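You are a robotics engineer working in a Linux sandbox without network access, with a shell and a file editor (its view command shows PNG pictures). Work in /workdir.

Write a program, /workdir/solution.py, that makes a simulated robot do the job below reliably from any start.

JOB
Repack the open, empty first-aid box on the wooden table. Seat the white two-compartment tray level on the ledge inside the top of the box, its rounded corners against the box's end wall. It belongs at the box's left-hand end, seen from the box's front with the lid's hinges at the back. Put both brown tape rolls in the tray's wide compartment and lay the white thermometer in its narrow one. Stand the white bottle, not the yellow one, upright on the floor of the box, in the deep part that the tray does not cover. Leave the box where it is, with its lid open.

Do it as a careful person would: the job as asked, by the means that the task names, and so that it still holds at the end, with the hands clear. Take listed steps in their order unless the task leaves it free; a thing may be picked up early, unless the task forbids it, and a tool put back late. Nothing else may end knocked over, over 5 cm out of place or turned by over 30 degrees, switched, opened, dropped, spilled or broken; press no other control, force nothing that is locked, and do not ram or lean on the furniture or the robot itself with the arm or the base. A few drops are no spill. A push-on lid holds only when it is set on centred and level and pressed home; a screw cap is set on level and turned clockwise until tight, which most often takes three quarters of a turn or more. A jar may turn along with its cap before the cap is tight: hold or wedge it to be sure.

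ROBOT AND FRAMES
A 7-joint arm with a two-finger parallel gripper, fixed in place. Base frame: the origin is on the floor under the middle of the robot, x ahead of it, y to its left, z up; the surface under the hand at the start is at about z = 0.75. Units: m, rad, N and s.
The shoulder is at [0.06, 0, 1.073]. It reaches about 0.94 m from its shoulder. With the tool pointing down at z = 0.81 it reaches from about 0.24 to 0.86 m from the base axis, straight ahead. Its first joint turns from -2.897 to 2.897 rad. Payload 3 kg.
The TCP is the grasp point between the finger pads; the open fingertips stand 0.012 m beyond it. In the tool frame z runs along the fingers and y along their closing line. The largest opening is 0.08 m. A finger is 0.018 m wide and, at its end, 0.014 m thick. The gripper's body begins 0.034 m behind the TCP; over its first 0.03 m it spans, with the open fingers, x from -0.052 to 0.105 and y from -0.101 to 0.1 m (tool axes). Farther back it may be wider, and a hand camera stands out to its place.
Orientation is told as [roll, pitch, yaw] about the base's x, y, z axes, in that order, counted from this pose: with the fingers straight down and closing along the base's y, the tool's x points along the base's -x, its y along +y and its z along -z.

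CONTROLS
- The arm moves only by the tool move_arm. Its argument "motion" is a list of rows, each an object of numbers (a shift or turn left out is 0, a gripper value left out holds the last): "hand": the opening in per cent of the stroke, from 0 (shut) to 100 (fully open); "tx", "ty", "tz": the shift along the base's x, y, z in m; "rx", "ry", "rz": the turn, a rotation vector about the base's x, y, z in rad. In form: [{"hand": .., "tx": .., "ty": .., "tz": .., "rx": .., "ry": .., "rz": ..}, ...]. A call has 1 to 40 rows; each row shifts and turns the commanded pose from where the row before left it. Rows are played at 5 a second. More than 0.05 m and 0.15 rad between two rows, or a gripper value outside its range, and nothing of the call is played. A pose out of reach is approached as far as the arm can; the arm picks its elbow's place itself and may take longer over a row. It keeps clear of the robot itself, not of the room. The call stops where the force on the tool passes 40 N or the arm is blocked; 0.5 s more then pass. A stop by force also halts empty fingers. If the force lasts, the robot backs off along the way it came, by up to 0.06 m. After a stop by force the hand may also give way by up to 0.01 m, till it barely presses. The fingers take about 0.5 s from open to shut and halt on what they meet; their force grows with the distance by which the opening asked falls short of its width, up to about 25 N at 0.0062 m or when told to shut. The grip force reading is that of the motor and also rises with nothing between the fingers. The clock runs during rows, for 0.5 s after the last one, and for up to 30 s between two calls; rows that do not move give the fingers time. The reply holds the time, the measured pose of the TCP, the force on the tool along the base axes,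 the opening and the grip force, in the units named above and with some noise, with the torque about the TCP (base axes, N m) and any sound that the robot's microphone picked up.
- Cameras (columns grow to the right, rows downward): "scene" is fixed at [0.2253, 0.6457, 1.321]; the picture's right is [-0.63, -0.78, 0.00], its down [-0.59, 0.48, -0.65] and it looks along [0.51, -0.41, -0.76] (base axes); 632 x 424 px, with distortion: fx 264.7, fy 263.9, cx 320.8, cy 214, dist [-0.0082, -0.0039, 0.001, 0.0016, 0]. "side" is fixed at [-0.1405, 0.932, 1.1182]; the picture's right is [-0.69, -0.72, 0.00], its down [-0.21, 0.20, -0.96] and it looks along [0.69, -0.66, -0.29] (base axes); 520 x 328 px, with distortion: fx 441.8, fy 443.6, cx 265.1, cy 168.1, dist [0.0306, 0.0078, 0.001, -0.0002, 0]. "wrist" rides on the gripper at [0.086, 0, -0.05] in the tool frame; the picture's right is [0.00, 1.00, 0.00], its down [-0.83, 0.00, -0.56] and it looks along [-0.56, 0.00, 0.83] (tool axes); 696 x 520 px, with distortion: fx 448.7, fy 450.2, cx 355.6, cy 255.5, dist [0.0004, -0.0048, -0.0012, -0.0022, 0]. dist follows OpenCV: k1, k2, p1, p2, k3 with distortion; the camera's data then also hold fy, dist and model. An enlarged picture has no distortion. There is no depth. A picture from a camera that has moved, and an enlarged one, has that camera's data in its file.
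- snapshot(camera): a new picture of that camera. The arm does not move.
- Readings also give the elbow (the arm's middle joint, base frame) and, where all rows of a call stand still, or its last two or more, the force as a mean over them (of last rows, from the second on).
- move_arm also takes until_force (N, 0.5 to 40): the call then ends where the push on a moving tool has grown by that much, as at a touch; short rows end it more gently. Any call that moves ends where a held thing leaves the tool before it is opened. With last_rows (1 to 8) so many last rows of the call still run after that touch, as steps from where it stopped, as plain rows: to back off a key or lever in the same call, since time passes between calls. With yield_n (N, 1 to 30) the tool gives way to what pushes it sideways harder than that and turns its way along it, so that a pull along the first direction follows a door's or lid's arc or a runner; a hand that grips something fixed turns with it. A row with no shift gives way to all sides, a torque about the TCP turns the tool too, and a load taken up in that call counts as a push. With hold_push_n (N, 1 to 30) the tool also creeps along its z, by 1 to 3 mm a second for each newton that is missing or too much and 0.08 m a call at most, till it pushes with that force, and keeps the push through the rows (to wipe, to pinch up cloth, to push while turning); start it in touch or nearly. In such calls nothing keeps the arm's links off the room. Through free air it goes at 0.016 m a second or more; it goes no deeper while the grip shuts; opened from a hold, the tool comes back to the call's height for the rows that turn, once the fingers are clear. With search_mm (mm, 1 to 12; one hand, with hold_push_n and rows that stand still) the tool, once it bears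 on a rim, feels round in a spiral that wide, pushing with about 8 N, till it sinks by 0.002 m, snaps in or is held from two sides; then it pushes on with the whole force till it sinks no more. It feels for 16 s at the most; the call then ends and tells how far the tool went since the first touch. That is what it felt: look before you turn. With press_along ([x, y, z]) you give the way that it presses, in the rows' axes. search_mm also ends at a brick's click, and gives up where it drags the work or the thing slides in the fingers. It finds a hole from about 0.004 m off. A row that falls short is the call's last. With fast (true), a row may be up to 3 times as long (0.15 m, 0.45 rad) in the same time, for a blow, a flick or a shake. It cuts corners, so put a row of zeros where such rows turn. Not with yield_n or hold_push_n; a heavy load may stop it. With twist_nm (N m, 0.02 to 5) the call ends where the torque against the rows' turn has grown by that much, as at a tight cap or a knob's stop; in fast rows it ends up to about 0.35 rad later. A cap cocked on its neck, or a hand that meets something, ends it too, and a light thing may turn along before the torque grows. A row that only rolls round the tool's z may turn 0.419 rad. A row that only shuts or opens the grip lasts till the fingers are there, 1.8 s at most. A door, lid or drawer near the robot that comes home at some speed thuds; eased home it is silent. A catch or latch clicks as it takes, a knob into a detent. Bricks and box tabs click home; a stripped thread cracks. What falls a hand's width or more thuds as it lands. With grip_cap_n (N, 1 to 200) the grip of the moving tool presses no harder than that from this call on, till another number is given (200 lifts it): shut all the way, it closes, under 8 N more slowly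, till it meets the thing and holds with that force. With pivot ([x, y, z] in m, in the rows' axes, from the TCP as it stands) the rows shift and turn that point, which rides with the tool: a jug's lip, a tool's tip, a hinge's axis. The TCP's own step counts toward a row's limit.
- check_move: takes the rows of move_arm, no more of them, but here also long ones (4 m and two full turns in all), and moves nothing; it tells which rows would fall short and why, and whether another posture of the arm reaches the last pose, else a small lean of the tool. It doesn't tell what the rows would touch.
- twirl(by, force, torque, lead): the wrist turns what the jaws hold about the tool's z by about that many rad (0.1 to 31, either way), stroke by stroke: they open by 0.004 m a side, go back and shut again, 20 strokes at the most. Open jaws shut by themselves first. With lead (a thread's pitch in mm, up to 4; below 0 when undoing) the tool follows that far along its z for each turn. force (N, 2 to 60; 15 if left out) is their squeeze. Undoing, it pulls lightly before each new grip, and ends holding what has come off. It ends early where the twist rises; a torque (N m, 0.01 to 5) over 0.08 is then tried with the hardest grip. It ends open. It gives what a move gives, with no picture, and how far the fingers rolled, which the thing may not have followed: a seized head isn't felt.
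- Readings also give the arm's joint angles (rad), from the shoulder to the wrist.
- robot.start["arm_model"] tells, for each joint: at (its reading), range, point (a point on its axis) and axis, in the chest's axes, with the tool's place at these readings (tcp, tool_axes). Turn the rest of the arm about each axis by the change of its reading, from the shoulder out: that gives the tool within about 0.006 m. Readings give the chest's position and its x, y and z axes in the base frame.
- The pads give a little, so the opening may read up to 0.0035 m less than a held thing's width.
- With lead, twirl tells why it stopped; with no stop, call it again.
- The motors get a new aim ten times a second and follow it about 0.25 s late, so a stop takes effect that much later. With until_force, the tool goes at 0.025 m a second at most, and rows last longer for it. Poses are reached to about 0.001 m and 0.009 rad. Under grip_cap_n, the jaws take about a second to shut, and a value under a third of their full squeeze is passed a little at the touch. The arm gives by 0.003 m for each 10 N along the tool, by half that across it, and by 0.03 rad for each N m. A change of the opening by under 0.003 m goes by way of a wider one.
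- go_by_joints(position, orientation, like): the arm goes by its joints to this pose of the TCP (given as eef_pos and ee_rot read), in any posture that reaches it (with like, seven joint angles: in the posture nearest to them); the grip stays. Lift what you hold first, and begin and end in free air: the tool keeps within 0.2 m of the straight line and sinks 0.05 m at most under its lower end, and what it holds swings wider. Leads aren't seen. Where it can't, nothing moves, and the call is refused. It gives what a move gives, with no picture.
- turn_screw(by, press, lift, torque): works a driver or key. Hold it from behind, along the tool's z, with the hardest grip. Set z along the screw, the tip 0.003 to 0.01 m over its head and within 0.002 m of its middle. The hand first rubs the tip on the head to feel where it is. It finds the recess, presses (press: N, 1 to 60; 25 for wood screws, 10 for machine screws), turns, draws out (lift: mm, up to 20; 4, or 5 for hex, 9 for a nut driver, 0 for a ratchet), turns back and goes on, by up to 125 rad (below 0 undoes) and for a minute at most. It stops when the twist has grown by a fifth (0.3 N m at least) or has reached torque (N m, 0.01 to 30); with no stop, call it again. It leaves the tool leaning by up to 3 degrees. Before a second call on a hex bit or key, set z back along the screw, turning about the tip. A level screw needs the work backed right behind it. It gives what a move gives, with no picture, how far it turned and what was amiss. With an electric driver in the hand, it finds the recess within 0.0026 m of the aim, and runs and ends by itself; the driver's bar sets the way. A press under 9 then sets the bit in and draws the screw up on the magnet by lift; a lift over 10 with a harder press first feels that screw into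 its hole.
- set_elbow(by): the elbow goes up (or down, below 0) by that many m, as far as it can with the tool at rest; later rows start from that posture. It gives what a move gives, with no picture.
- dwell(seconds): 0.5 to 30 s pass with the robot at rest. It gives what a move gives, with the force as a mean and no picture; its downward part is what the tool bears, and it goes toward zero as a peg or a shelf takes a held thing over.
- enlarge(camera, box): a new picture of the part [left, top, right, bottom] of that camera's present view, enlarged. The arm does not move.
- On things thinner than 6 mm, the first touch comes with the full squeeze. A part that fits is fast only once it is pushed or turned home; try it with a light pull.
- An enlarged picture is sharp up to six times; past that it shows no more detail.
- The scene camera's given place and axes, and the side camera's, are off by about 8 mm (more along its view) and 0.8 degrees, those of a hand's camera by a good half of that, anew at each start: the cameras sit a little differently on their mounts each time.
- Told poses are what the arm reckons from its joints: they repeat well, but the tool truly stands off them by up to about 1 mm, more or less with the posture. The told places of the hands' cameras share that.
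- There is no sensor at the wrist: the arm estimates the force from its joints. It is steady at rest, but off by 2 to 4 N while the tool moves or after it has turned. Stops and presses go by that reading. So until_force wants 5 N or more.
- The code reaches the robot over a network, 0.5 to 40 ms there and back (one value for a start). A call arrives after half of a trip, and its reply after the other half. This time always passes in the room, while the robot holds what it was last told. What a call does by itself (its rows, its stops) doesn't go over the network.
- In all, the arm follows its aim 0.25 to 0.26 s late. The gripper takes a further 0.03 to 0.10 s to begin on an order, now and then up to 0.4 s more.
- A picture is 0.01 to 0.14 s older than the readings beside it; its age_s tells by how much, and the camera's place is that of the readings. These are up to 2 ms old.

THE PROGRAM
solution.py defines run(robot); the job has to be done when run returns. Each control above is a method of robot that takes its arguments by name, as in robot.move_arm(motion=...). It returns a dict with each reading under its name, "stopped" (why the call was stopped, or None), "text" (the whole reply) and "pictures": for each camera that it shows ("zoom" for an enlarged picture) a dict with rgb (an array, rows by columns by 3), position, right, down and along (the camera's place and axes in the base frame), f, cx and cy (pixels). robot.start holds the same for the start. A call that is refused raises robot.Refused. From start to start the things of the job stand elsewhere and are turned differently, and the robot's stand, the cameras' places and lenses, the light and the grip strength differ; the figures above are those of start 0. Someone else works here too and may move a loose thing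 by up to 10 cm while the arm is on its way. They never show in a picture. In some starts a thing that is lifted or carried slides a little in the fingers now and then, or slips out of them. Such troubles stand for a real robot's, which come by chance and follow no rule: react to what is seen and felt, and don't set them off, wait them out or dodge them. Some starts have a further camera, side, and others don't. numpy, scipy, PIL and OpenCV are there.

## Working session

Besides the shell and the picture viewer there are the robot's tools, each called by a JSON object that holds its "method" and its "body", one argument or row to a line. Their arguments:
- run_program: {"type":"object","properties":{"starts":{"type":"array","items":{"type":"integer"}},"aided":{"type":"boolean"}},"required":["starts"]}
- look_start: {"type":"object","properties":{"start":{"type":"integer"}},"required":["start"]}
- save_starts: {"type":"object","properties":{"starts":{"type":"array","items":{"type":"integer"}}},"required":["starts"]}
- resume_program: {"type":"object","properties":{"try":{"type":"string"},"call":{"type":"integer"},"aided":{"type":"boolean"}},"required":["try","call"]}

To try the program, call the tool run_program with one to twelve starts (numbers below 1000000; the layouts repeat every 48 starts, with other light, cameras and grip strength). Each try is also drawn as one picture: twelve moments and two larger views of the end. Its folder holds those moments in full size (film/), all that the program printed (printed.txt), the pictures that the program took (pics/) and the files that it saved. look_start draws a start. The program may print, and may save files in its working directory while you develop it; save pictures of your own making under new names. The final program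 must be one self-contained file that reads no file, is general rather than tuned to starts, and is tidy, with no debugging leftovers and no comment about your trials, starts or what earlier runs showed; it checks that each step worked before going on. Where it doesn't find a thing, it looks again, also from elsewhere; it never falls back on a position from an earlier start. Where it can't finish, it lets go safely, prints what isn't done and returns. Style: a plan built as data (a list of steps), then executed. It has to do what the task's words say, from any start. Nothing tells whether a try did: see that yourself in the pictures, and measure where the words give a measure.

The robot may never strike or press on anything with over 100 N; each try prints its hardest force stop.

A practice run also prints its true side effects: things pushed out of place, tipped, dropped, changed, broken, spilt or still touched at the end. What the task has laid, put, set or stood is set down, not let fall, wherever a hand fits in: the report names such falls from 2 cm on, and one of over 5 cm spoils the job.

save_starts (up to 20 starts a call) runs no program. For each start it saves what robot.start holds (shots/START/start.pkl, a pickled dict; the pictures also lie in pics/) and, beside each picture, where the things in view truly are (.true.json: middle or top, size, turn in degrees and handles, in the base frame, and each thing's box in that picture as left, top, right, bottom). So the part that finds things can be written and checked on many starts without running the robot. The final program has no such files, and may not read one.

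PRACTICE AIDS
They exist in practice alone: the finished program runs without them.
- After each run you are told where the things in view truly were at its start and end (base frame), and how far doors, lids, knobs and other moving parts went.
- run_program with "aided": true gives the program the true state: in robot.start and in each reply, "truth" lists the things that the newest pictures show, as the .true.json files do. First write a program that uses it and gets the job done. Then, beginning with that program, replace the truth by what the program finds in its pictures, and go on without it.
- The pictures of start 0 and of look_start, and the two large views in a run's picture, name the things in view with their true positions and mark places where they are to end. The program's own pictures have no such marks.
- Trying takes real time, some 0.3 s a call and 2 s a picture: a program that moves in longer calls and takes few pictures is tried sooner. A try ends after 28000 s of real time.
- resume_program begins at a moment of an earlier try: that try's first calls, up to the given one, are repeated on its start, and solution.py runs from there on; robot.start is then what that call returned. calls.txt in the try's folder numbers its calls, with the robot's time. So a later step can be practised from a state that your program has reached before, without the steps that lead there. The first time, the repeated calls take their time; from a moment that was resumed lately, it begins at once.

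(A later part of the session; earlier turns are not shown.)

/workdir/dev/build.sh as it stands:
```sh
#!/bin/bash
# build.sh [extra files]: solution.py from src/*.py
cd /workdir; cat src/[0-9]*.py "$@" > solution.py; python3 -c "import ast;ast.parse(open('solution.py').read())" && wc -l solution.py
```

View /workdir/view/a.png

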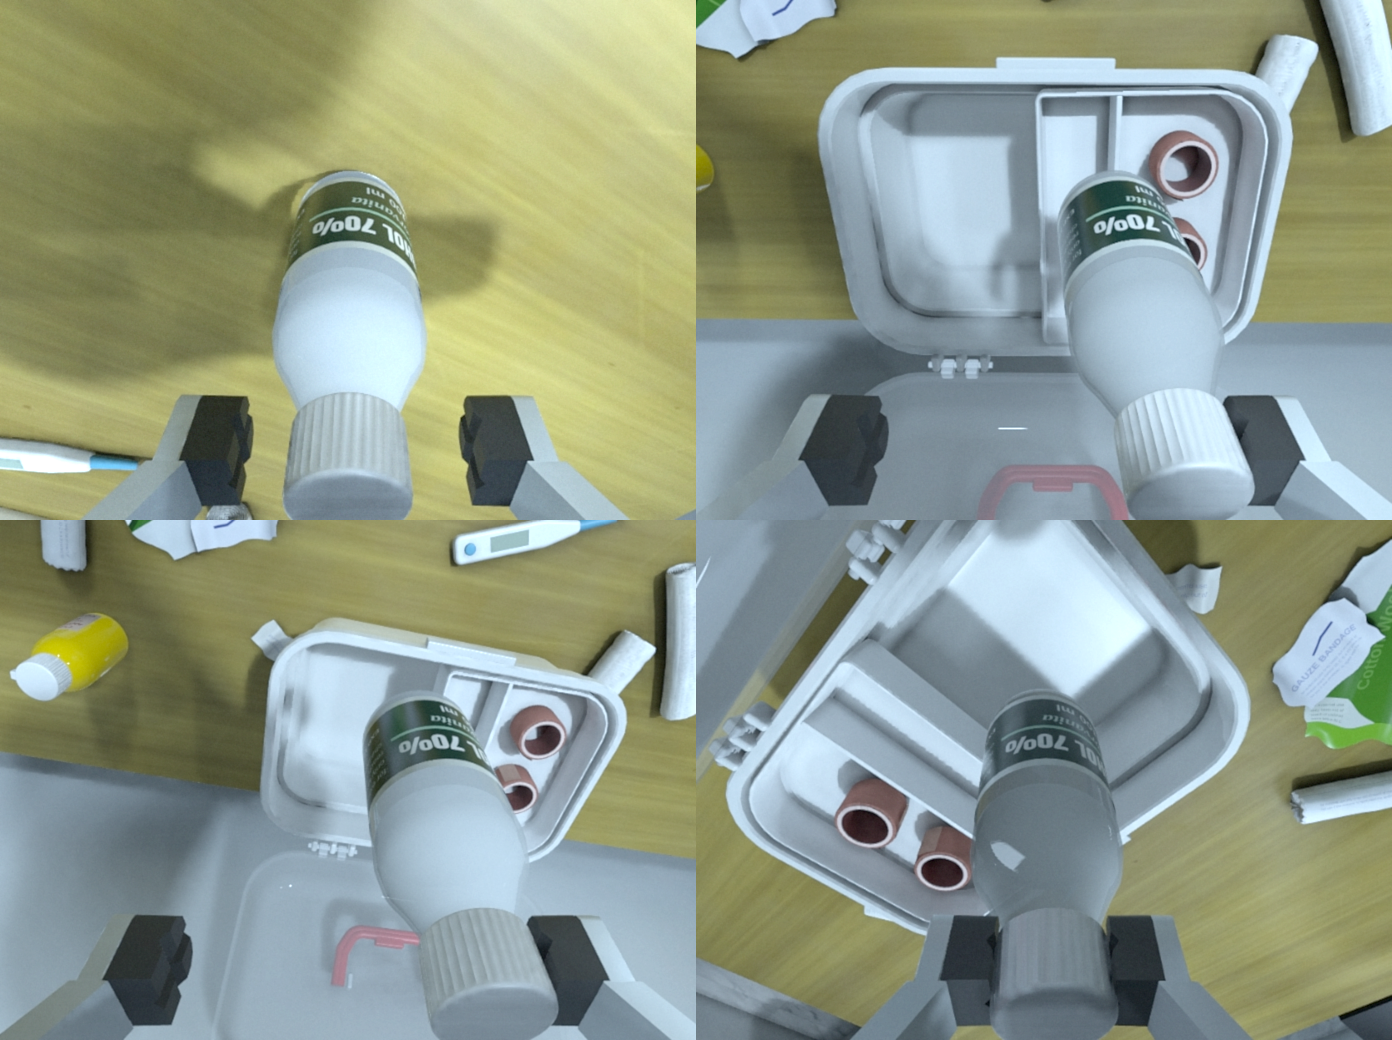

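```bash
cd /workdir && cat > solution.py <<'PYEOF'
def run(robot):
    def go(label, rows, **k):
        r = robot.move_arm(motion=rows, **k)
        t = r.get('truth') or []
        t = t['things'] if isinstance(t, dict) else t
        print(label, r['eef_pos'], r['grip_width'], r['contact_force'], bool(r['stopped']), [(x['centre'], x.get('tilt')) for x in t if x['name'] == 'alcohol bottle'])
        return r
    for force, depth in ((10, 6), (20, 12), (30, 16)):
        z = go('open', [{'hand': 57.5}] * 3)['eef_pos'][2]
        r = go('press', [{'tz': -.001}] * depth, until_force=force)
        go('rise', [{'tz': (z + .04 - r['eef_pos'][2]) / 3}] * 3)
        r = go('shut', [{'hand': 0}])
        if r['grip_width'] < .02: break
        go('down', [{'tz': -.005}] * 9, until_force=7)
PYEOF
```

```text
(no output)
```

{"method": "resume_program", "body": {
  "try": "033_start125",
  "call": 207,
  "aided": true
}}

```text
start 125: the program ran to its end; ended at 346 s after 15 calls; force stops 0; side effects: alcohol bottle/cap is still touched; picture: runs/040_start125/film.png
truly, at the start (base frame, m): lift-out tray middle [0.513, 0.203, 0.766], turned 4.0 degrees; first-aid box ledge top [0.777, 0.244, 0.814], turned -89.0 degrees; plaster tape roll middle [0.55, 0.384, 0.762], turned 165.0 degrees; wide tray well top [0.493, 0.202, 0.753], turned 4.0 degrees; plaster tape roll middle [0.264, 0.353, 0.762], turned -16.0 degrees; digital thermometer middle [0.462, 0.612, 0.755], turned -21.0 degrees; narrow tray well top [0.553, 0.206, 0.753], turned 4.0 degrees; alcohol bottle middle [0.38, 0.314, 0.806], turned -99.0 degrees; bottle cap middle [0.38, 0.314, 0.857], turned -99.0 degrees; long wrapped bandage middle [0.516, 0.034, 0.762]; torn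 foil wrapper middle [0.612, -0.019, 0.753], its own corners [[0.592, 0.052, 0.75], [0.531, -0.009, 0.762], [0.636, -0.099, 0.77], [0.684, -0.028, 0.759]], 100% lying open; paper scrap middle [0.578, -0.083, 0.754], its own corners [[0.557, -0.089, 0.75], [0.589, -0.102, 0.75], [0.593, -0.08, 0.755], [0.568, -0.064, 0.75]], 100% lying open; torn paper sleeve middle [0.641, 0.014, 0.754], its own corners [[0.612, 0.038, 0.754], [0.63, -0.018, 0.759], [0.674, -0.008, 0.765], [0.654, 0.048, 0.76]], 100% lying open
truly, at the end (base frame, m): lift-out tray middle [0.775, 0.244, 0.831], turned -89.0 degrees; first-aid box ledge top [0.775, 0.246, 0.814], turned -90.0 degrees; plaster tape roll middle [0.791, 0.265, 0.83], turned 136.0 degrees; wide tray well top [0.775, 0.264, 0.817], turned -89.0 degrees; plaster tape roll middle [0.739, 0.265, 0.83], turned -91.0 degrees; digital thermometer middle [0.615, 0.24, 0.755], turned 112.0 degrees; narrow tray well top [0.776, 0.204, 0.817], turned -89.0 degrees; alcohol bottle middle [0.775, 0.135, 0.81], turned 6.0 degrees; first-aid box well top [0.775, 0.135, 0.753], turned -90.0 degrees; bottle cap middle [0.774, 0.134, 0.86], turned 6.0 degrees; first-aid box middle [0.777, 0.191, 0.802], turned -90.0 degrees; paper scrap middle [0.737, 0.054, 0.753], its own corners [[0.738, 0.077, 0.751], [0.717, 0.049, 0.751], [0.735, 0.032, 0.753], [0.754, 0.059, 0.75]], 100% lying open; red carry handle middle [0.934, 0.19, 0.898], turned to 0.5 degrees (shut 0.0, open 90.0); first-aid box lid middle [0.928, 0.191, 0.931], turned to 109.4 degrees (shut 0.0, open 90.0); torn paper sleeve middle [0.641, 0.014, 0.754], its own corners [[0.612, 0.038, 0.754], [0.63, -0.018, 0.759], [0.674, -0.008, 0.765], [0.654, 0.048, 0.76]], 100%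 lying open; bottle cap middle [0.76, -0.093, 0.839], turned -58.0 degrees
truly, parts that move: red carry handle turns from 0 (shut) to 90 (open) degrees: 0.4 at the start, 0.4 to 0.5 on the way, 0.5 at the end; first-aid box lid turns from 0 (shut) to 90 (open) degrees: 109.4 at the start, 109.4 to 109.5 on the way, 109.4 at the end; red latch turns from 0 (shut) to 70 (open) degrees: 70.7 at the start, 70.7 to 70.7 on the way, 70.7 at the end
open [0.7749, 0.1336, 0.8602] 0.0456 [-0.1, -0.6, -1.4] False [([0.77, 0.129, 0.811], 4)]
press [0.7753, 0.1336, 0.8598] 0.0456 [1.1, -0.2, 1.8] True [([0.77, 0.129, 0.81], 4)]
rise [0.7739, 0.1331, 0.8996] 0.0456 [0.3, 0.8, 0.3] False [([0.769, 0.128, 0.85], 4)]
shut [0.774, 0.133, 0.8994] 0.0247 [-0.5, 0.3, 1.6] False [([0.775, 0.135, 0.849], 2)]
down [0.7756, 0.1334, 0.8602] 0.0247 [1.5, -0.3, 1.5] True [([0.777, 0.135, 0.81], 2)]
open [0.7744, 0.1334, 0.8601] 0.0456 [1.7, -0.3, 0.9] False [([0.771, 0.13, 0.811], 5)]
press [0.7763, 0.1342, 0.8594] 0.0456 [0.1, 2.3, 16.6] False [([0.772, 0.131, 0.81], 4)]
rise [0.774, 0.1329, 0.8878] 0.0456 [0.4, 1.0, -4.3] False [([0.768, 0.128, 0.838], 2)]
shut [0.7739, 0.1325, 0.8876] 0.0247 [-0.7, 0.5, -2.2] False [([0.775, 0.134, 0.838], 2)]
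down [0.7749, 0.1332, 0.8601] 0.0247 [1.0, 2.2, 2.3] True [([0.776, 0.135, 0.81], 2)]
open [0.7749, 0.1332, 0.8601] 0.0456 [1.3, 0.3, 1.5] False [([0.77, 0.129, 0.811], 4)]
press [0.7775, 0.1341, 0.8597] 0.0456 [-2.9, -0.8, 22.8] False [([0.771, 0.13, 0.81], 3)]
rise [0.7748, 0.1327, 0.8838] 0.0456 [-3.1, 0.5, -0.9] False [([0.769, 0.127, 0.834], 2)]
shut [0.7748, 0.1327, 0.8833] 0.0247 [-3.1, -0.1, 0.9] False [([0.776, 0.134, 0.833], 2)]
down [0.7745, 0.1331, 0.8601] 0.0247 [1.2, 0.3, 0.2] True [([0.775, 0.135, 0.81], 2)]
```

```bash
cd /workdir && dev/build.sh && python3 -m pyflakes solution.py 2>/dev/null | head; python3 -c "
import solution" && cp solution.py dev/final_v3.py
```

```text
1887 solution.py
```

{"method": "run_program", "body": {
  "starts": [200,201,202,203,204,205,206,207,208,209,210,211]
}}

```text
start 200: the program ran to its end; ended at 362 s after 209 calls; force stops 0; side effects: none; picture: runs/041_start200/film.png
truly, at the start (base frame, m): lift-out tray middle [0.575, 0.327, 0.766], turned 0.0 degrees; first-aid box ledge top [0.777, 0.344, 0.814], turned -89.0 degrees; plaster tape roll middle [0.47, 0.684, 0.762], turned -56.0 degrees; wide tray well top [0.555, 0.327, 0.753], turned 0.0 degrees; plaster tape roll middle [0.425, 0.46, 0.762], turned 73.0 degrees; digital thermometer middle [0.392, 0.554, 0.755], turned -127.0 degrees; narrow tray well top [0.615, 0.327, 0.753], turned 0.0 degrees; alcohol bottle middle [0.36, 0.247, 0.806], turned 99.0 degrees; bottle cap middle [0.36, 0.247, 0.857], turned 99.0 degrees; long wrapped bandage middle [0.517, 0.134, 0.762]; torn foil wrapper middle [0.612, 0.081, 0.753], its own corners [[0.592, 0.151, 0.75], [0.531, 0.091, 0.762], [0.636, 0.001, 0.77], [0.684, 0.072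, 0.759]], 100% lying open; torn paper sleeve middle [0.641, 0.114, 0.754], its own corners [[0.612, 0.138, 0.754], [0.63, 0.082, 0.759], [0.674, 0.092, 0.765], [0.654, 0.148, 0.76]], 100% lying open
truly, at the end (base frame, m): lift-out tray middle [0.778, 0.345, 0.831], turned -89.0 degrees; first-aid box ledge top [0.777, 0.346, 0.814], turned -90.0 degrees; plaster tape roll middle [0.741, 0.367, 0.83], turned -133.0 degrees; wide tray well top [0.778, 0.365, 0.817], turned -89.0 degrees; plaster tape roll middle [0.791, 0.368, 0.83], turned -75.0 degrees; digital thermometer middle [0.773, 0.305, 0.823], turned -179.0 degrees; narrow tray well top [0.779, 0.305, 0.817], turned -89.0 degrees; alcohol bottle middle [0.782, 0.236, 0.809], turned -145.0 degrees; long wrapped bandage middle [0.517, 0.134, 0.762]; torn foil wrapper middle [0.612, 0.081, 0.753], its own corners [[0.592, 0.151, 0.75], [0.531, 0.091, 0.762], [0.636, 0.001, 0.77], [0.684, 0.072, 0.759]], 100% lying open; paper scrap middle [0.578, 0.017, 0.754], its own corners [[0.557, 0.011, 0.75], [0.589, -0.002, 0.75], [0.593, 0.02, 0.755], [0.568, 0.036, 0.75]], 100% lying open; torn paper sleeve middle [0.641, 0.114, 0.754], its own corners [[0.612, 0.138, 0.754], [0.63, 0.082, 0.759], [0.674, 0.092, 0.765], [0.654, 0.148, 0.76]], 100% lying open; bottle cap middle [0.782, 0.236, 0.86], turned -145.0 degrees; clear case lid middle [0.559, -0.098, 0.778], turned to -0.0 degrees (shut 0.0, open 95.0); bottle cap middle [0.76, 0.007, 0.839], turned -58.0 degrees; alcohol swab sachet middle [0.575, -0.075, 0.756]
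truly, parts that move: clear case lid turns from 0 (shut) to 95 (open) degrees: -0 at the start, -0 to -0 on the way, -0 at the end; red latch turns from 0 (shut) to 70 (open) degrees: 70.7 at the start, 70.7 to 70.7 on the way, 70.7 at the end; first-aid box lid turns from 0 (shut) to 90 (open) degrees: 107.7 at the start, 107.7 to 108.3 on the way, 108.3 at the end; red carry handle turns from 0 (shut) to 90 (open) degrees: 0.3 at the start, 0.3 to 0.3 on the way, 0.3 at the end; thermometer button slides from 0 (shut) to 1 (open) mm: -0 at the start, -0 to -0 on the way, -0 at the end; carton flap turns from 0 (shut) to 88 (open) degrees: -0 at the start, -0 to -0 on the way, -0 at the end
The box is packed.

start 201: the program ran to its end; ended at 353 s after 210 calls; force stops 0; side effects: none; picture: runs/041_start201/film.png
truly, at the start (base frame, m): lift-out tray middle [0.559, 0.284, 0.766], turned -117.0 degrees; first-aid box ledge top [0.777, 0.294, 0.814], turned -89.0 degrees; plaster tape roll middle [0.624, 0.527, 0.762], turned 56.0 degrees; wide tray well top [0.568, 0.302, 0.753], turned -117.0 degrees; plaster tape roll middle [0.396, 0.479, 0.762], turned 22.0 degrees; digital thermometer middle [0.327, 0.643, 0.755], turned 101.0 degrees; narrow tray well top [0.541, 0.248, 0.753], turned -117.0 degrees; alcohol bottle middle [0.38, 0.072, 0.806], turned 96.0 degrees; bottle cap middle [0.38, 0.072, 0.857], turned 96.0 degrees; thermometer button middle [0.337, 0.591, 0.762], slid to -0.0 (shut 0.0, open 0.001)
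truly, at the end (base frame, m): lift-out tray middle [0.778, 0.294, 0.831], turned -89.0 degrees; first-aid box ledge top [0.777, 0.295, 0.814], turned -90.0 degrees; plaster tape roll middle [0.741, 0.316, 0.83], turned 30.0 degrees; wide tray well top [0.777, 0.314, 0.817], turned -89.0 degrees; plaster tape roll middle [0.797, 0.317, 0.83], turned -162.0 degrees; digital thermometer middle [0.778, 0.254, 0.823], turned -179.0 degrees; narrow tray well top [0.778, 0.254, 0.817], turned -89.0 degrees; alcohol bottle middle [0.779, 0.183, 0.809], turned -127.0 degrees; long wrapped bandage middle [0.516, 0.084, 0.762]; torn foil wrapper middle [0.612, 0.031, 0.753], its own corners [[0.592, 0.102, 0.75], [0.531, 0.041, 0.762], [0.636, -0.049, 0.77], [0.684, 0.022, 0.759]], 100% lying open; torn paper sleeve middle [0.641, 0.064, 0.754], its own corners [[0.612, 0.088, 0.754], [0.63, 0.032, 0.759], [0.674, 0.042, 0.765], [0.654, 0.098, 0.76]], 100% lying open; paper scrap middle [0.578, -0.033, 0.754], its own corners [[0.557, -0.039, 0.75], [0.589, -0.052, 0.75], [0.593, -0.03, 0.755], [0.568, -0.014, 0.75]], 100% lying open; bottle cap middle [0.779, 0.183, 0.86], turned -127.0 degrees; bottle cap middle [0.76, -0.043, 0.839], turned -58.0 degrees; clear case lid middle [0.56, -0.148, 0.778], turned to -0.0 degrees (shut 0.0, open 95.0); short wrapped bandage middle [0.671, -0.055, 0.763]
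truly, parts that move: thermometer button slides from 0 (shut) to 1 (open) mm: -0 at the start, -0 to -0 on the way, -0 at the end; clear case lid turns from 0 (shut) to 95 (open) degrees: -0 at the start, -0 to -0 on the way, -0 at the end; red latch turns from 0 (shut) to 70 (open) degrees: 70.7 at the start, 70.7 to 70.7 on the way, 70.7 at the end; first-aid box lid turns from 0 (shut) to 90 (open) degrees: 107.7 at the start, 107.7 to 108.1 on the way, 108.1 at the end; red carry handle turns from 0 (shut) to 90 (open) degrees: 0.3 at the start, 0.3 to 0.4 on the way, 0.4 at the end
Setback: the thermometer has moved.
Setback: the arm was held up (stopped in row 8: the held thing left the tool; the commanded pose is now the measured one).
The box is packed.

start 202: the program ran to its end; ended at 285 s after 168 calls; force stops 0; side effects: none; picture: runs/041_start202/film.png
truly, at the start (base frame, m): lift-out tray middle [0.557, 0.248, 0.766], turned -43.0 degrees; first-aid box ledge top [0.777, 0.294, 0.814], turned -89.0 degrees; plaster tape roll middle [0.47, 0.566, 0.762], turned -51.0 degrees; wide tray well top [0.542, 0.262, 0.753], turned -43.0 degrees; plaster tape roll middle [0.288, 0.183, 0.762], turned 65.0 degrees; digital thermometer middle [0.239, 0.464, 0.755], turned -52.0 degrees; narrow tray well top [0.586, 0.221, 0.753], turned -43.0 degrees; alcohol bottle middle [0.278, 0.292, 0.806], turned 1.0 degrees; bottle cap middle [0.278, 0.292, 0.857], turned 1.0 degrees; thermometer button middle [0.205, 0.506, 0.762], slid to -0.0 (shut 0.0, open 0.001)
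truly, at the end (base frame, m): lift-out tray middle [0.776, 0.294, 0.831], turned -89.0 degrees; first-aid box ledge top [0.776, 0.295, 0.814], turned -90.0 degrees; plaster tape roll middle [0.74, 0.315, 0.83], turned 84.0 degrees; wide tray well top [0.776, 0.314, 0.817], turned -89.0 degrees; plaster tape roll middle [0.794, 0.316, 0.83], turned 142.0 degrees; digital thermometer middle [0.773, 0.253, 0.823], turned -179.0 degrees; narrow tray well top [0.777, 0.254, 0.817], turned -89.0 degrees; alcohol bottle middle [0.777, 0.182, 0.809], turned 129.0 degrees; long wrapped bandage middle [0.517, 0.084, 0.762]; torn foil wrapper middle [0.612, 0.031, 0.753], its own corners [[0.592, 0.101, 0.75], [0.531, 0.041, 0.762], [0.636, -0.049, 0.77], [0.684, 0.022, 0.759]], 100% lying open; torn paper sleeve middle [0.641, 0.064, 0.754], its own corners [[0.612, 0.088, 0.754], [0.63, 0.032, 0.759], [0.674, 0.042, 0.765], [0.654, 0.098, 0.76]], 100% lying open; paper scrap middle [0.578, -0.033, 0.754], its own corners [[0.557, -0.039, 0.75], [0.589, -0.052, 0.75], [0.593, -0.03, 0.755], [0.568, -0.014, 0.75]], 100% lying open; bottle cap middle [0.777, 0.182, 0.86], turned 129.0 degrees; bottle cap middle [0.76, -0.043, 0.839], turned -58.0 degrees; clear case lid middle [0.559, -0.148, 0.778], turned to -0.0 degrees (shut 0.0, open 95.0); short wrapped bandage middle [0.671, -0.055, 0.763]
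truly, parts that move: thermometer button slides from 0 (shut) to 1 (open) mm: -0 at the start, -0 to -0 on the way, -0 at the end; clear case lid turns from 0 (shut) to 95 (open) degrees: -0 at the start, -0 to -0 on the way, -0 at the end; red latch turns from 0 (shut) to 70 (open) degrees: 70.7 at the start, 70.7 to 70.7 on the way, 70.7 at the end; first-aid box lid turns from 0 (shut) to 90 (open) degrees: 107.7 at the start, 107.7 to 108.4 on the way, 108.4 at the end; red carry handle turns from 0 (shut) to 90 (open) degrees: 0.3 at the start, 0.3 to 0.4 on the way, 0.4 at the end
The box is packed.

start 203: the program ran to its end; ended at 332 s after 184 calls; force stops 0; side effects: none; picture: runs/041_start203/film.png
truly, at the start (base frame, m): lift-out tray middle [0.539, 0.359, 0.766], turned 90.0 degrees; first-aid box ledge top [0.777, 0.344, 0.814], turned -89.0 degrees; plaster tape roll middle [0.578, 0.508, 0.762], turned 152.0 degrees; wide tray well top [0.539, 0.339, 0.753], turned 90.0 degrees; plaster tape roll middle [0.355, 0.281, 0.762], turned 105.0 degrees; digital thermometer middle [0.455, 0.561, 0.755], turned 40.0 degrees; narrow tray well top [0.539, 0.399, 0.753], turned 90.0 degrees; alcohol bottle middle [0.412, 0.117, 0.806], turned -89.0 degrees; bottle cap middle [0.412, 0.117, 0.857], turned -89.0 degrees; long wrapped bandage middle [0.516, 0.134, 0.762]; paper scrap middle [0.578, 0.017, 0.754], its own corners [[0.557, 0.011, 0.75], [0.589, -0.002, 0.75], [0.593, 0.02, 0.755], [0.568, 0.036, 0.75]], 100% lying open; torn foil wrapper middle [0.612, 0.081, 0.753], its own corners [[0.592, 0.152, 0.75], [0.531, 0.091, 0.762], [0.636, 0.001, 0.77], [0.684, 0.072, 0.759]], 100% lying open; clear case lid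 middle [0.56, -0.098, 0.778], turned to -0.0 degrees (shut 0.0, open 95.0); iodine swab sachet middle [0.57, -0.081, 0.758]; torn paper sleeve middle [0.641, 0.114, 0.754], its own corners [[0.612, 0.138, 0.754], [0.63, 0.082, 0.759], [0.674, 0.092, 0.765], [0.654, 0.148, 0.76]], 100% lying open; alcohol swab sachet middle [0.575, -0.075, 0.756]
truly, at the end (base frame, m): lift-out tray middle [0.777, 0.344, 0.831], turned -89.0 degrees; first-aid box ledge top [0.777, 0.345, 0.814], turned -90.0 degrees; plaster tape roll middle [0.795, 0.366, 0.83], turned -179.0 degrees; wide tray well top [0.777, 0.364, 0.817], turned -89.0 degrees; plaster tape roll middle [0.741, 0.366, 0.83], turned -148.0 degrees; digital thermometer middle [0.776, 0.304, 0.823], turned -179.0 degrees; narrow tray well top [0.778, 0.304, 0.817], turned -89.0 degrees; alcohol bottle middle [0.777, 0.233, 0.809], turned 51.0 degrees; long wrapped bandage middle [0.516, 0.134, 0.762]; torn foil wrapper middle [0.612, 0.081, 0.753], its own corners [[0.592, 0.152, 0.75], [0.531, 0.091, 0.762], [0.636, 0.001, 0.77], [0.684, 0.072, 0.759]], 100% lying open; paper scrap middle [0.578, 0.017, 0.754], its own corners [[0.557, 0.011, 0.75], [0.589, -0.002, 0.75], [0.593, 0.02, 0.755], [0.568, 0.036, 0.75]], 100% lying open; torn paper sleeve middle [0.641, 0.114, 0.754], its own corners [[0.612, 0.138, 0.754], [0.63, 0.082, 0.759], [0.674, 0.092, 0.765], [0.654, 0.148, 0.76]], 100% lying open; bottle cap middle [0.777, 0.233, 0.86], turned 51.0 degrees; clear case lid middle [0.56, -0.098, 0.778], turned to -0.0 degrees (shut 0.0, open 95.0); bottle cap middle [0.76, 0.007, 0.839], turned -58.0 degrees; alcohol swab sachet middle [0.575, -0.075, 0.756]
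truly, parts that move: clear case lid turns from 0 (shut) to 95 (open) degrees: -0 at the start, -0 to -0 on the way, -0 at the end; red latch turns from 0 (shut) to 70 (open) degrees: 70.7 at the start, 70.7 to 70.7 on the way, 70.7 at the end; first-aid box lid turns from 0 (shut) to 90 (open) degrees: 107.7 at the start, 107.7 to 108.4 on the way, 108.4 at the end; red carry handle turns from 0 (shut) to 90 (open) degrees: 0.3 at the start, 0.3 to 0.3 on the way, 0.3 at the end; thermometer button slides from 0 (shut) to 1 (open) mm: -0 at the start, -0 to -0 on the way, -0 at the end
Setback: the tray has moved.
The box is packed.

start 204: the program ran to its end; ended at 323 s after 193 calls; force stops 0; side effects: none; picture: runs/041_start204/film.png
truly, at the start (base frame, m): lift-out tray middle [0.52, 0.256, 0.766], turned 111.0 degrees; first-aid box ledge top [0.777, 0.294, 0.814], turned -89.0 degrees; plaster tape roll middle [0.548, 0.588, 0.762], turned -41.0 degrees; wide tray well top [0.527, 0.237, 0.753], turned 111.0 degrees; plaster tape roll middle [0.447, 0.538, 0.762], turned 164.0 degrees; digital thermometer middle [0.337, 0.619, 0.755], turned -118.0 degrees; narrow tray well top [0.506, 0.293, 0.753], turned 111.0 degrees; alcohol bottle middle [0.287, 0.417, 0.806], turned 35.0 degrees; long wrapped bandage middle [0.517, 0.084, 0.762]; torn foil wrapper middle [0.612, 0.031, 0.753], its own corners [[0.592, 0.101, 0.75], [0.531, 0.041, 0.762], [0.636, -0.049, 0.77], [0.684, 0.022, 0.759]], 100% lying open; paper scrap middle [0.578, -0.033, 0.754], its own corners [[0.557, -0.039, 0.75], [0.589, -0.052, 0.75], [0.593, -0.03, 0.755], [0.568, -0.014, 0.75]], 100% lying open; torn paper sleeve middle [0.641, 0.064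, 0.754], its own corners [[0.612, 0.088, 0.754], [0.63, 0.032, 0.759], [0.674, 0.042, 0.765], [0.654, 0.098, 0.76]], 100% lying open; bottle cap middle [0.76, -0.043, 0.839], turned -58.0 degrees; clear case lid middle [0.559, -0.148, 0.778], turned to -0.0 degrees (shut 0.0, open 95.0); short wrapped bandage middle [0.671, -0.055, 0.763]; alcohol swab sachet middle [0.575, -0.125, 0.756]
truly, at the end (base frame, m): lift-out tray middle [0.779, 0.292, 0.831], turned -89.0 degrees; first-aid box ledge top [0.778, 0.296, 0.814], turned -90.0 degrees; plaster tape roll middle [0.743, 0.314, 0.83], turned -85.0 degrees; wide tray well top [0.779, 0.312, 0.817], turned -89.0 degrees; plaster tape roll middle [0.796, 0.314, 0.83], turned -153.0 degrees; digital thermometer middle [0.776, 0.252, 0.823], turned 180.0 degrees; narrow tray well top [0.779, 0.252, 0.817], turned -89.0 degrees; alcohol bottle middle [0.779, 0.183, 0.809], turned 171.0 degrees; long wrapped bandage middle [0.517, 0.084, 0.762]; torn foil wrapper middle [0.612, 0.031, 0.753], its own corners [[0.592, 0.101, 0.75], [0.531, 0.041, 0.762], [0.636, -0.049, 0.77], [0.684, 0.022, 0.759]], 100% lying open; torn paper sleeve middle [0.641, 0.064, 0.754], its own corners [[0.612, 0.088, 0.754], [0.63, 0.032, 0.759], [0.674, 0.042, 0.765], [0.654, 0.098, 0.76]], 100% lying open; paper scrap middle [0.578, -0.033, 0.754], its own corners [[0.557, -0.039, 0.75], [0.589, -0.052, 0.75], [0.593, -0.03, 0.755], [0.568, -0.014, 0.75]], 100% lying open; bottle cap middle [0.779, 0.183, 0.86], turned 171.0 degrees; bottle cap middle [0.76, -0.043, 0.839], turned -58.0 degrees; clear case lid middle [0.559, -0.148, 0.778], turned to -0.0 degrees (shut 0.0, open 95.0); short wrapped bandage middle [0.671, -0.055,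 0.763]
truly, parts that move: clear case lid turns from 0 (shut) to 95 (open) degrees: -0 at the start, -0 to -0 on the way, -0 at the end; red latch turns from 0 (shut) to 70 (open) degrees: 70.7 at the start, 70.7 to 70.7 on the way, 70.7 at the end; first-aid box lid turns from 0 (shut) to 90 (open) degrees: 107.7 at the start, 107.7 to 108.1 on the way, 108.1 at the end; red carry handle turns from 0 (shut) to 90 (open) degrees: 0.3 at the start, 0.3 to 0.4 on the way, 0.4 at the end; thermometer button slides from 0 (shut) to 1 (open) mm: -0 at the start, -0 to -0 on the way, -0 at the end
Setback: the tray has moved.
The box is packed.

start 205: the program ran to its end; ended at 362 s after 217 calls; force stops 0; side effects: none; picture: runs/041_start205/film.png
truly, at the start (base frame, m): lift-out tray middle [0.57, 0.359, 0.766], turned -160.0 degrees; first-aid box ledge top [0.695, 0.545, 0.814], turned -44.0 degrees; plaster tape roll middle [0.185, 0.584, 0.762], turned -74.0 degrees; wide tray well top [0.589, 0.366, 0.753], turned -160.0 degrees; plaster tape roll middle [0.385, 0.354, 0.762], turned -1.0 degrees; digital thermometer middle [0.161, 0.475, 0.755], turned 102.0 degrees; narrow tray well top [0.532, 0.346, 0.753], turned -160.0 degrees; alcohol bottle middle [0.434, 0.048, 0.806], turned -107.0 degrees; long gauze roll middle [0.515, 0.572, 0.763]; short gauze roll middle [0.572, 0.562, 0.764]; bottle cap middle [0.434, 0.048, 0.857], turned -107.0 degrees
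truly, at the end (base frame, m): lift-out tray middle [0.694, 0.547, 0.831], turned -45.0 degrees; first-aid box ledge top [0.693, 0.548, 0.814], turned -45.0 degrees; plaster tape roll middle [0.649, 0.534, 0.83], turned 169.0 degrees; wide tray well top [0.68, 0.561, 0.817], turned -45.0 degrees; plaster tape roll middle [0.688, 0.571, 0.83], turned 130.0 degrees; digital thermometer middle [0.721, 0.517, 0.823], turned -135.0 degrees; narrow tray well top [0.723, 0.519, 0.817], turned -45.0 degrees; alcohol bottle middle [0.774, 0.469, 0.809], turned 62.0 degrees; long wrapped bandage middle [0.659, 0.213, 0.762]
truly, parts that move: thermometer button slides from 0 (shut) to 1 (open) mm: -0 at the start, -0 to -0 on the way, -0 at the end; red latch turns from 0 (shut) to 70 (open) degrees: 70.7 at the start, 70.7 to 70.7 on the way, 70.7 at the end; first-aid box lid turns from 0 (shut) to 90 (open) degrees: 107.7 at the start, 107.7 to 108.2 on the way, 108.2 at the end; red carry handle turns from 0 (shut) to 90 (open) degrees: 0.3 at the start, 0.3 to 0.3 on the way, 0.3 at the end; clear case lid turns from 0 (shut) to 95 (open) degrees: -0 at the start, -0 to -0 on the way, -0 at the end
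Setback: the arm was held up (stopped in row 11: the held thing left the tool; the commanded pose is now the measured one).
Setback: the arm was held up (stopped in row 5: the held thing left the tool; the commanded pose is now the measured one).
The box is packed.

start 206: the program ran to its end; ended at 294 s after 171 calls; force stops 0; side effects: none; picture: runs/041_start206/film.png
truly, at the start (base frame, m): lift-out tray middle [0.532, 0.236, 0.766], turned -15.0 degrees; first-aid box ledge top [0.827, 0.244, 0.814], turned -89.0 degrees; plaster tape roll middle [0.542, 0.601, 0.762], turned -101.0 degrees; wide tray well top [0.513, 0.241, 0.753], turned -15.0 degrees; plaster tape roll middle [0.286, 0.32, 0.762], turned 26.0 degrees; digital thermometer middle [0.404, 0.584, 0.755], turned 81.0 degrees; narrow tray well top [0.571, 0.226, 0.753], turned -15.0 degrees; alcohol bottle middle [0.459, 0.419, 0.806], turned 151.0 degrees; bottle cap middle [0.459, 0.419, 0.857], turned 151.0 degrees; long wrapped bandage middle [0.566, 0.034, 0.762]
truly, at the end (base frame, m): lift-out tray middle [0.828, 0.243, 0.831], turned -89.0 degrees; first-aid box ledge top [0.828, 0.245, 0.814], turned -90.0 degrees; plaster tape roll middle [0.792, 0.264, 0.83], turned 171.0 degrees; wide tray well top [0.828, 0.263, 0.817], turned -89.0 degrees; plaster tape roll middle [0.84, 0.264, 0.83], turned -123.0 degrees; digital thermometer middle [0.823, 0.203, 0.823], turned -179.0 degrees; narrow tray well top [0.829, 0.203, 0.817], turned -89.0 degrees; alcohol bottle middle [0.83, 0.131, 0.809], turned -69.0 degrees; long wrapped bandage middle [0.566, 0.034, 0.762]; torn foil wrapper middle [0.662, -0.019, 0.753], its own corners [[0.642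, 0.052, 0.75], [0.581, -0.009, 0.762], [0.686, -0.099, 0.77], [0.734, -0.028, 0.759]], 100% lying open; torn paper sleeve middle [0.691, 0.014, 0.754], its own corners [[0.662, 0.038, 0.754], [0.68, -0.018, 0.759], [0.724, -0.008, 0.765], [0.704, 0.048, 0.76]], 100% lying open; paper scrap middle [0.628, -0.083, 0.754], its own corners [[0.607, -0.089, 0.75], [0.639, -0.102, 0.75], [0.643, -0.08, 0.755], [0.618, -0.064, 0.75]], 100% lying open; bottle cap middle [0.83, 0.131, 0.86], turned -69.0 degrees
truly, parts that move: red latch turns from 0 (shut) to 70 (open) degrees: 70.7 at the start, 70.7 to 70.7 on the way, 70.7 at the end; first-aid box lid turns from 0 (shut) to 90 (open) degrees: 107.7 at the start, 107.7 to 107.9 on the way, 107.9 at the end; red carry handle turns from 0 (shut) to 90 (open) degrees: 0.3 at the start, 0.3 to 0.3 on the way, 0.3 at the end; thermometer button slides from 0 (shut) to 1 (open) mm: -0 at the start, -0 to -0 on the way, -0 at the end
The box is packed.

start 207: the program ran to its end; ended at 269 s after 161 calls; force stops 0; side effects: none; picture: runs/041_start207/film.png
truly, at the start (base frame, m): lift-out tray middle [0.48, 0.205, 0.766], turned -75.0 degrees; first-aid box ledge top [0.777, 0.244, 0.814], turned -89.0 degrees; plaster tape roll middle [0.577, 0.447, 0.762], turned 155.0 degrees; wide tray well top [0.475, 0.224, 0.753], turned -75.0 degrees; plaster tape roll middle [0.261, 0.336, 0.762], turned 18.0 degrees; digital thermometer middle [0.426, 0.466, 0.755], turned 159.0 degrees; narrow tray well top [0.49, 0.166, 0.753], turned -75.0 degrees; alcohol bottle middle [0.25, 0.205, 0.806], turned -77.0 degrees; bottle cap middle [0.25, 0.205, 0.857], turned -77.0 degrees; long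 wrapped bandage middle [0.517, 0.034, 0.762]; thermometer button middle [0.476, 0.447, 0.762], slid to -0.0 (shut 0.0, open 0.001)
truly, at the end (base frame, m): lift-out tray middle [0.777, 0.245, 0.831], turned -89.0 degrees; first-aid box ledge top [0.776, 0.246, 0.814], turned -90.0 degrees; plaster tape roll middle [0.74, 0.267, 0.83], turned -70.0 degrees; wide tray well top [0.776, 0.265, 0.817], turned -89.0 degrees; plaster tape roll middle [0.795, 0.267, 0.83], turned 123.0 degrees; digital thermometer middle [0.776, 0.205, 0.823], turned -179.0 degrees; narrow tray well top [0.777, 0.205, 0.817], turned -89.0 degrees; alcohol bottle middle [0.776, 0.135, 0.809], turned 4.0 degrees; long wrapped bandage middle [0.517, 0.034, 0.762]; bottle cap middle [0.776, 0.135, 0.86], turned 4.0 degrees; torn foil wrapper middle [0.612, -0.019, 0.753], its own corners [[0.592, 0.051, 0.75], [0.531, -0.009, 0.762], [0.636, -0.099, 0.77], [0.684, -0.028, 0.759]], 100% lying open; torn paper sleeve middle [0.641, 0.014, 0.754], its own corners [[0.612, 0.038, 0.754], [0.63, -0.018, 0.759], [0.674, -0.008, 0.765], [0.654, 0.048, 0.76]], 100% lying open; paper scrap middle [0.578, -0.083, 0.754], its own corners [[0.557, -0.089, 0.75], [0.589, -0.102, 0.75], [0.593, -0.08, 0.755], [0.568, -0.064, 0.75]], 100% lying open; paper scrap middle [0.737, 0.054, 0.753], its own corners [[0.738, 0.077, 0.751], [0.717, 0.049, 0.751], [0.735, 0.032, 0.753], [0.754, 0.059, 0.75]], 100% lying open; first-aid box middle [0.779, 0.191, 0.802], turned -90.0 degrees; bottle cap middle [0.76, -0.093, 0.839], turned -58.0 degrees
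truly, parts that move: thermometer button slides from 0 (shut) to 1 (open) mm: -0 at the start, -0 to -0 on the way, -0 at the end; clear case lid turns from 0 (shut) to 95 (open) degrees: -0 at the start, -0 to -0 on the way, -0 at the end; red latch turns from 0 (shut) to 70 (open) degrees: 70.7 at the start, 70.7 to 70.7 on the way, 70.7 at the end; first-aid box lid turns from 0 (shut) to 90 (open) degrees: 107.7 at the start, 107.7 to 108.8 on the way, 108.8 at the end; red carry handle turns from 0 (shut) to 90 (open) degrees: 0.3 at the start, 0.3 to 0.4 on the way, 0.4 at the end
The box is packed.

start 208: the program ran to its end; ended at 299 s after 171 calls; force stops 0; side effects: none; picture: runs/041_start208/film.png
truly, at the start (base frame, m): lift-out tray middle [0.5, 0.421, 0.766], turned -87.0 degrees; first-aid box ledge top [0.624, 0.616, 0.814], turned -44.0 degrees; plaster tape roll middle [0.387, 0.582, 0.762], turned 40.0 degrees; wide tray well top [0.499, 0.441, 0.753], turned -87.0 degrees; plaster tape roll middle [0.073, 0.372, 0.762], turned 129.0 degrees; digital thermometer middle [0.149, 0.608, 0.755], turned 144.0 degrees; narrow tray well top [0.502, 0.381, 0.753], turned -87.0 degrees; alcohol bottle middle [0.45, 0.118, 0.806], turned 177.0 degrees; first-aid box well top [0.704, 0.539, 0.753], turned -44.0 degrees; thermometer button middle [0.192, 0.577, 0.762], slid to -0.0 (shut 0.0, open 0.001)
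truly, at the end (base frame, m): lift-out tray middle [0.623, 0.615, 0.831], turned -44.0 degrees; first-aid box ledge top [0.622, 0.616, 0.814], turned -45.0 degrees; plaster tape roll middle [0.617, 0.641, 0.83], turned -135.0 degrees; wide tray well top [0.608, 0.629, 0.817], turned -44.0 degrees; plaster tape roll middle [0.584, 0.605, 0.83], turned -96.0 degrees; digital thermometer middle [0.65, 0.584, 0.823], turned -134.0 degrees; narrow tray well top [0.651, 0.587, 0.817], turned -44.0 degrees; alcohol bottle middle [0.703, 0.536, 0.809], turned -13.0 degrees; first-aid box well top [0.7, 0.537, 0.753], turned -45.0 degrees; long wrapped bandage middle [0.588, 0.284, 0.762]
truly, parts that move: thermometer button slides from 0 (shut) to 1 (open) mm: -0 at the start, -0 to -0 on the way, -0 at the end; red latch turns from 0 (shut) to 70 (open) degrees: 70.7 at the start, 70.7 to 70.7 on the way, 70.7 at the end; first-aid box lid turns from 0 (shut) to 90 (open) degrees: 107.7 at the start, 107.7 to 109.3 on the way, 109.3 at the end; red carry handle turns from 0 (shut) to 90 (open) degrees: 0.3 at the start, 0.3 to 0.3 on the way, 0.3 at the end; clear case lid turns from 0 (shut) to 95 (open) degrees: -0 at the start, -0 to -0 on the way, -0 at the end
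The box is packed.

start 209: the program ran to its end; ended at 279 s after 164 calls; force stops 0; side effects: none; picture: runs/041_start209/film.png
truly, at the start (base frame, m): lift-out tray middle [0.6, 0.2, 0.766], turned -92.0 degrees; first-aid box ledge top [0.827, 0.244, 0.814], turned -89.0 degrees; plaster tape roll middle [0.669, 0.497, 0.762], turned -40.0 degrees; wide tray well top [0.601, 0.22, 0.753], turned -92.0 degrees; plaster tape roll middle [0.326, 0.284, 0.762], turned -35.0 degrees; digital thermometer middle [0.386, 0.405, 0.755], turned -77.0 degrees; narrow tray well top [0.599, 0.16, 0.753], turned -92.0 degrees; alcohol bottle middle [0.359, 0.089, 0.806], turned 132.0 degrees; bottle cap middle [0.359, 0.089, 0.857], turned 132.0 degrees; thermometer button middle [0.374, 0.457, 0.762], slid to -0.0 (shut 0.0, open 0.001)
truly, at the end (base frame, m): lift-out tray middle [0.826, 0.244, 0.831], turned -89.0 degrees; first-aid box ledge top [0.826, 0.245, 0.814], turned -90.0 degrees; plaster tape roll middle [0.789, 0.266, 0.83], turned -95.0 degrees; wide tray well top [0.826, 0.264, 0.817], turned -89.0 degrees; plaster tape roll middle [0.837, 0.265, 0.83], turned 148.0 degrees; digital thermometer middle [0.821, 0.205, 0.823], turned -179.0 degrees; narrow tray well top [0.827, 0.204, 0.817], turned -89.0 degrees; alcohol bottle middle [0.828, 0.132, 0.809], turned -110.0 degrees; long wrapped bandage middle [0.566, 0.034, 0.762]; torn foil wrapper middle [0.662, -0.019, 0.753], its own corners [[0.642, 0.052, 0.75], [0.581, -0.009, 0.762], [0.686, -0.099, 0.77], [0.734, -0.028, 0.759]], 100% lying open; torn paper sleeve middle [0.691, 0.014, 0.754], its own corners [[0.662, 0.038, 0.754], [0.68, -0.018, 0.759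], [0.724, -0.008, 0.765], [0.704, 0.048, 0.76]], 100% lying open; paper scrap middle [0.628, -0.083, 0.754], its own corners [[0.607, -0.089, 0.75], [0.639, -0.102, 0.75], [0.643, -0.08, 0.755], [0.618, -0.064, 0.75]], 100% lying open; bottle cap middle [0.828, 0.132, 0.86], turned -110.0 degrees
truly, parts that move: thermometer button slides from 0 (shut) to 1 (open) mm: -0 at the start, -0 to -0 on the way, -0 at the end; clear case lid turns from 0 (shut) to 95 (open) degrees: -0 at the start, -0 to -0 on the way, -0 at the end; red latch turns from 0 (shut) to 70 (open) degrees: 70.7 at the start, 70.7 to 70.7 on the way, 70.7 at the end; first-aid box lid turns from 0 (shut) to 90 (open) degrees: 107.7 at the start, 107.7 to 108.3 on the way, 108.3 at the end; red carry handle turns from 0 (shut) to 90 (open) degrees: 0.3 at the start, 0.3 to 0.4 on the way, 0.4 at the end
The box is packed.

start 210: the program ran to its end; ended at 295 s after 164 calls; force stops 0; side effects: none; picture: runs/041_start210/film.png
truly, at the start (base frame, m): lift-out tray middle [0.595, 0.264, 0.766], turned -88.0 degrees; first-aid box ledge top [0.827, 0.244, 0.814], turned -89.0 degrees; plaster tape roll middle [0.512, 0.626, 0.762], turned 28.0 degrees; wide tray well top [0.594, 0.284, 0.753], turned -88.0 degrees; plaster tape roll middle [0.444, 0.185, 0.762], turned 137.0 degrees; digital thermometer middle [0.397, 0.528, 0.755], turned 6.0 degrees; narrow tray well top [0.596, 0.224, 0.753], turned -88.0 degrees; alcohol bottle middle [0.367, 0.309, 0.806], turned -159.0 degrees; bottle cap middle [0.367, 0.309, 0.857], turned -159.0 degrees; long wrapped bandage middle [0.566, 0.034, 0.762]; long gauze roll middle [0.718, 0.39, 0.763]; short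 gauze roll middle [0.752, 0.343, 0.764]; torn paper sleeve middle [0.691, 0.014, 0.754], its own corners [[0.662, 0.038, 0.754], [0.68, -0.018, 0.759], [0.724, -0.008, 0.765], [0.704, 0.048, 0.76]], 100% lying open; torn foil wrapper middle [0.662, -0.019, 0.753], its own corners [[0.642, 0.052, 0.75], [0.581, -0.009, 0.762], [0.686, -0.099, 0.77], [0.734, -0.028, 0.759]], 100% lying open; first-aid box middle [0.83, 0.189, 0.802], turned -89.0 degrees
truly, at the end (base frame, m): lift-out tray middle [0.827, 0.244, 0.831], turned -89.0 degrees; first-aid box ledge top [0.827, 0.246, 0.814], turned -90.0 degrees; plaster tape roll middle [0.79, 0.268, 0.83], turned -109.0 degrees; wide tray well top [0.827, 0.264, 0.817], turned -89.0 degrees; plaster tape roll middle [0.839, 0.266, 0.83], turned -15.0 degrees; digital thermometer middle [0.822, 0.204, 0.823], turned -179.0 degrees; narrow tray well top [0.828, 0.204, 0.817], turned -89.0 degrees; alcohol bottle middle [0.827, 0.133, 0.809], turned -21.0 degrees; long wrapped bandage middle [0.566, 0.034, 0.762]; torn foil wrapper middle [0.662, -0.019, 0.753], its own corners [[0.642, 0.052, 0.75], [0.581, -0.009, 0.762], [0.686, -0.099, 0.77], [0.734, -0.028, 0.759]], 100% lying open; torn paper sleeve middle [0.691, 0.014, 0.754], its own corners [[0.662, 0.038, 0.754], [0.68, -0.018, 0.759], [0.724, -0.008, 0.765], [0.704, 0.048, 0.76]], 100% lying open; paper scrap middle [0.628, -0.083, 0.754], its own corners [[0.607, -0.089, 0.75], [0.639, -0.102, 0.75], [0.643, -0.08, 0.755], [0.618, -0.064, 0.75]], 100% lying open; bottle cap middle [0.827, 0.133, 0.86], turned -21.0 degrees
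truly, parts that move: red latch turns from 0 (shut) to 70 (open) degrees: 70.7 at the start, 70.7 to 70.7 on the way, 70.7 at the end; first-aid box lid turns from 0 (shut) to 90 (open) degrees: 107.7 at the start, 107.7 to 108.4 on the way, 108.4 at the end; red carry handle turns from 0 (shut) to 90 (open) degrees: 0.3 at the start, 0.3 to 0.3 on the way, 0.3 at the end; thermometer button slides from 0 (shut) to 1 (open) mm: -0 at the start, -0 to -0 on the way, -0 at the end
The box is packed.

start 211: the program ran to its end; ended at 390 s after 214 calls; force stops 0; side effects: none; picture: runs/041_start211/film.png
truly, at the start (base frame, m): lift-out tray middle [0.614, 0.307, 0.766], turned -24.0 degrees; first-aid box ledge top [0.827, 0.344, 0.814], turned -89.0 degrees; plaster tape roll middle [0.612, 0.654, 0.762], turned -50.0 degrees; wide tray well top [0.596, 0.315, 0.753], turned -24.0 degrees; plaster tape roll middle [0.358, 0.475, 0.762], turned 11.0 degrees; digital thermometer middle [0.345, 0.674, 0.755], turned 157.0 degrees; narrow tray well top [0.651, 0.291, 0.753], turned -24.0 degrees; alcohol bottle middle [0.349, 0.545, 0.806], turned 66.0 degrees; clear case lid middle [0.61, -0.098, 0.778], turned to -0.0 degrees (shut 0.0, open 95.0); long wrapped bandage middle [0.566, 0.134, 0.762]; paper scrap middle [0.628, 0.017, 0.754], its own corners [[0.607, 0.011, 0.75], [0.639, -0.002, 0.75], [0.643, 0.02, 0.755], [0.618, 0.036, 0.75]], 100% lying open; iodine swab sachet middle [0.62, -0.081, 0.758]; clear plastic case middle [0.609, -0.098, 0.761], turned -118.0 degrees; alcohol swab sachet middle [0.625, -0.075, 0.756]; alcohol swab sachet middle [0.596, -0.123, 0.756]; torn foil wrapper middle [0.662, 0.081, 0.753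], its own corners [[0.642, 0.152, 0.75], [0.581, 0.091, 0.762], [0.686, 0.001, 0.77], [0.734, 0.072, 0.759]], 100% lying open
truly, at the end (base frame, m): lift-out tray middle [0.825, 0.343, 0.831], turned -90.0 degrees; first-aid box ledge top [0.826, 0.345, 0.814], turned -90.0 degrees; plaster tape roll middle [0.819, 0.362, 0.83], turned -49.0 degrees; wide tray well top [0.825, 0.363, 0.817], turned -90.0 degrees; plaster tape roll middle [0.776, 0.364, 0.83], turned -143.0 degrees; digital thermometer middle [0.828, 0.302, 0.823], turned -180.0 degrees; narrow tray well top [0.825, 0.303, 0.817], turned -90.0 degrees; alcohol bottle middle [0.826, 0.231, 0.809], turned -121.0 degrees; long wrapped bandage middle [0.566, 0.134, 0.762]; paper scrap middle [0.628, 0.017, 0.754], its own corners [[0.607, 0.011, 0.75], [0.639, -0.002, 0.75], [0.643, 0.02, 0.755], [0.618, 0.036, 0.75]], 100% lying open; torn foil wrapper middle [0.662, 0.081, 0.753], its own corners [[0.642, 0.152, 0.75], [0.581, 0.091, 0.762], [0.686, 0.001, 0.77], [0.734, 0.072, 0.759]], 100% lying open; torn paper sleeve middle [0.691, 0.114, 0.754], its own corners [[0.662, 0.138, 0.754], [0.68, 0.082, 0.759], [0.724, 0.092, 0.765], [0.704, 0.148, 0.76]], 100% lying open; clear case lid middle [0.61, -0.098, 0.778], turned to -0.0 degrees (shut 0.0, open 95.0); iodine swab sachet middle [0.62, -0.081, 0.758]; alcohol swab sachet middle [0.625, -0.075, 0.756]; bottle cap middle [0.826, 0.231, 0.86], turned -121.0 degrees
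truly, parts that move: clear case lid turns from 0 (shut) to 95 (open) degrees: -0 at the start, -0 to -0 on the way, -0 at the end; red latch turns from 0 (shut) to 70 (open) degrees: 70.7 at the start, 70.7 to 70.7 on the way, 70.7 at the end; first-aid box lid turns from 0 (shut) to 90 (open) degrees: 107.7 at the start, 107.7 to 108.7 on the way, 108.7 at the end; red carry handle turns from 0 (shut) to 90 (open) degrees: 0.3 at the start, 0.3 to 0.4 on the way, 0.4 at the end; thermometer button slides from 0 (shut) to 1 (open) mm: -0 at the start, -0 to -0 on the way, -0 at the end
Setback: the arm was held up (stopped in row 5: the held thing left the tool; the commanded pose is now the measured one).
The box is packed.
```

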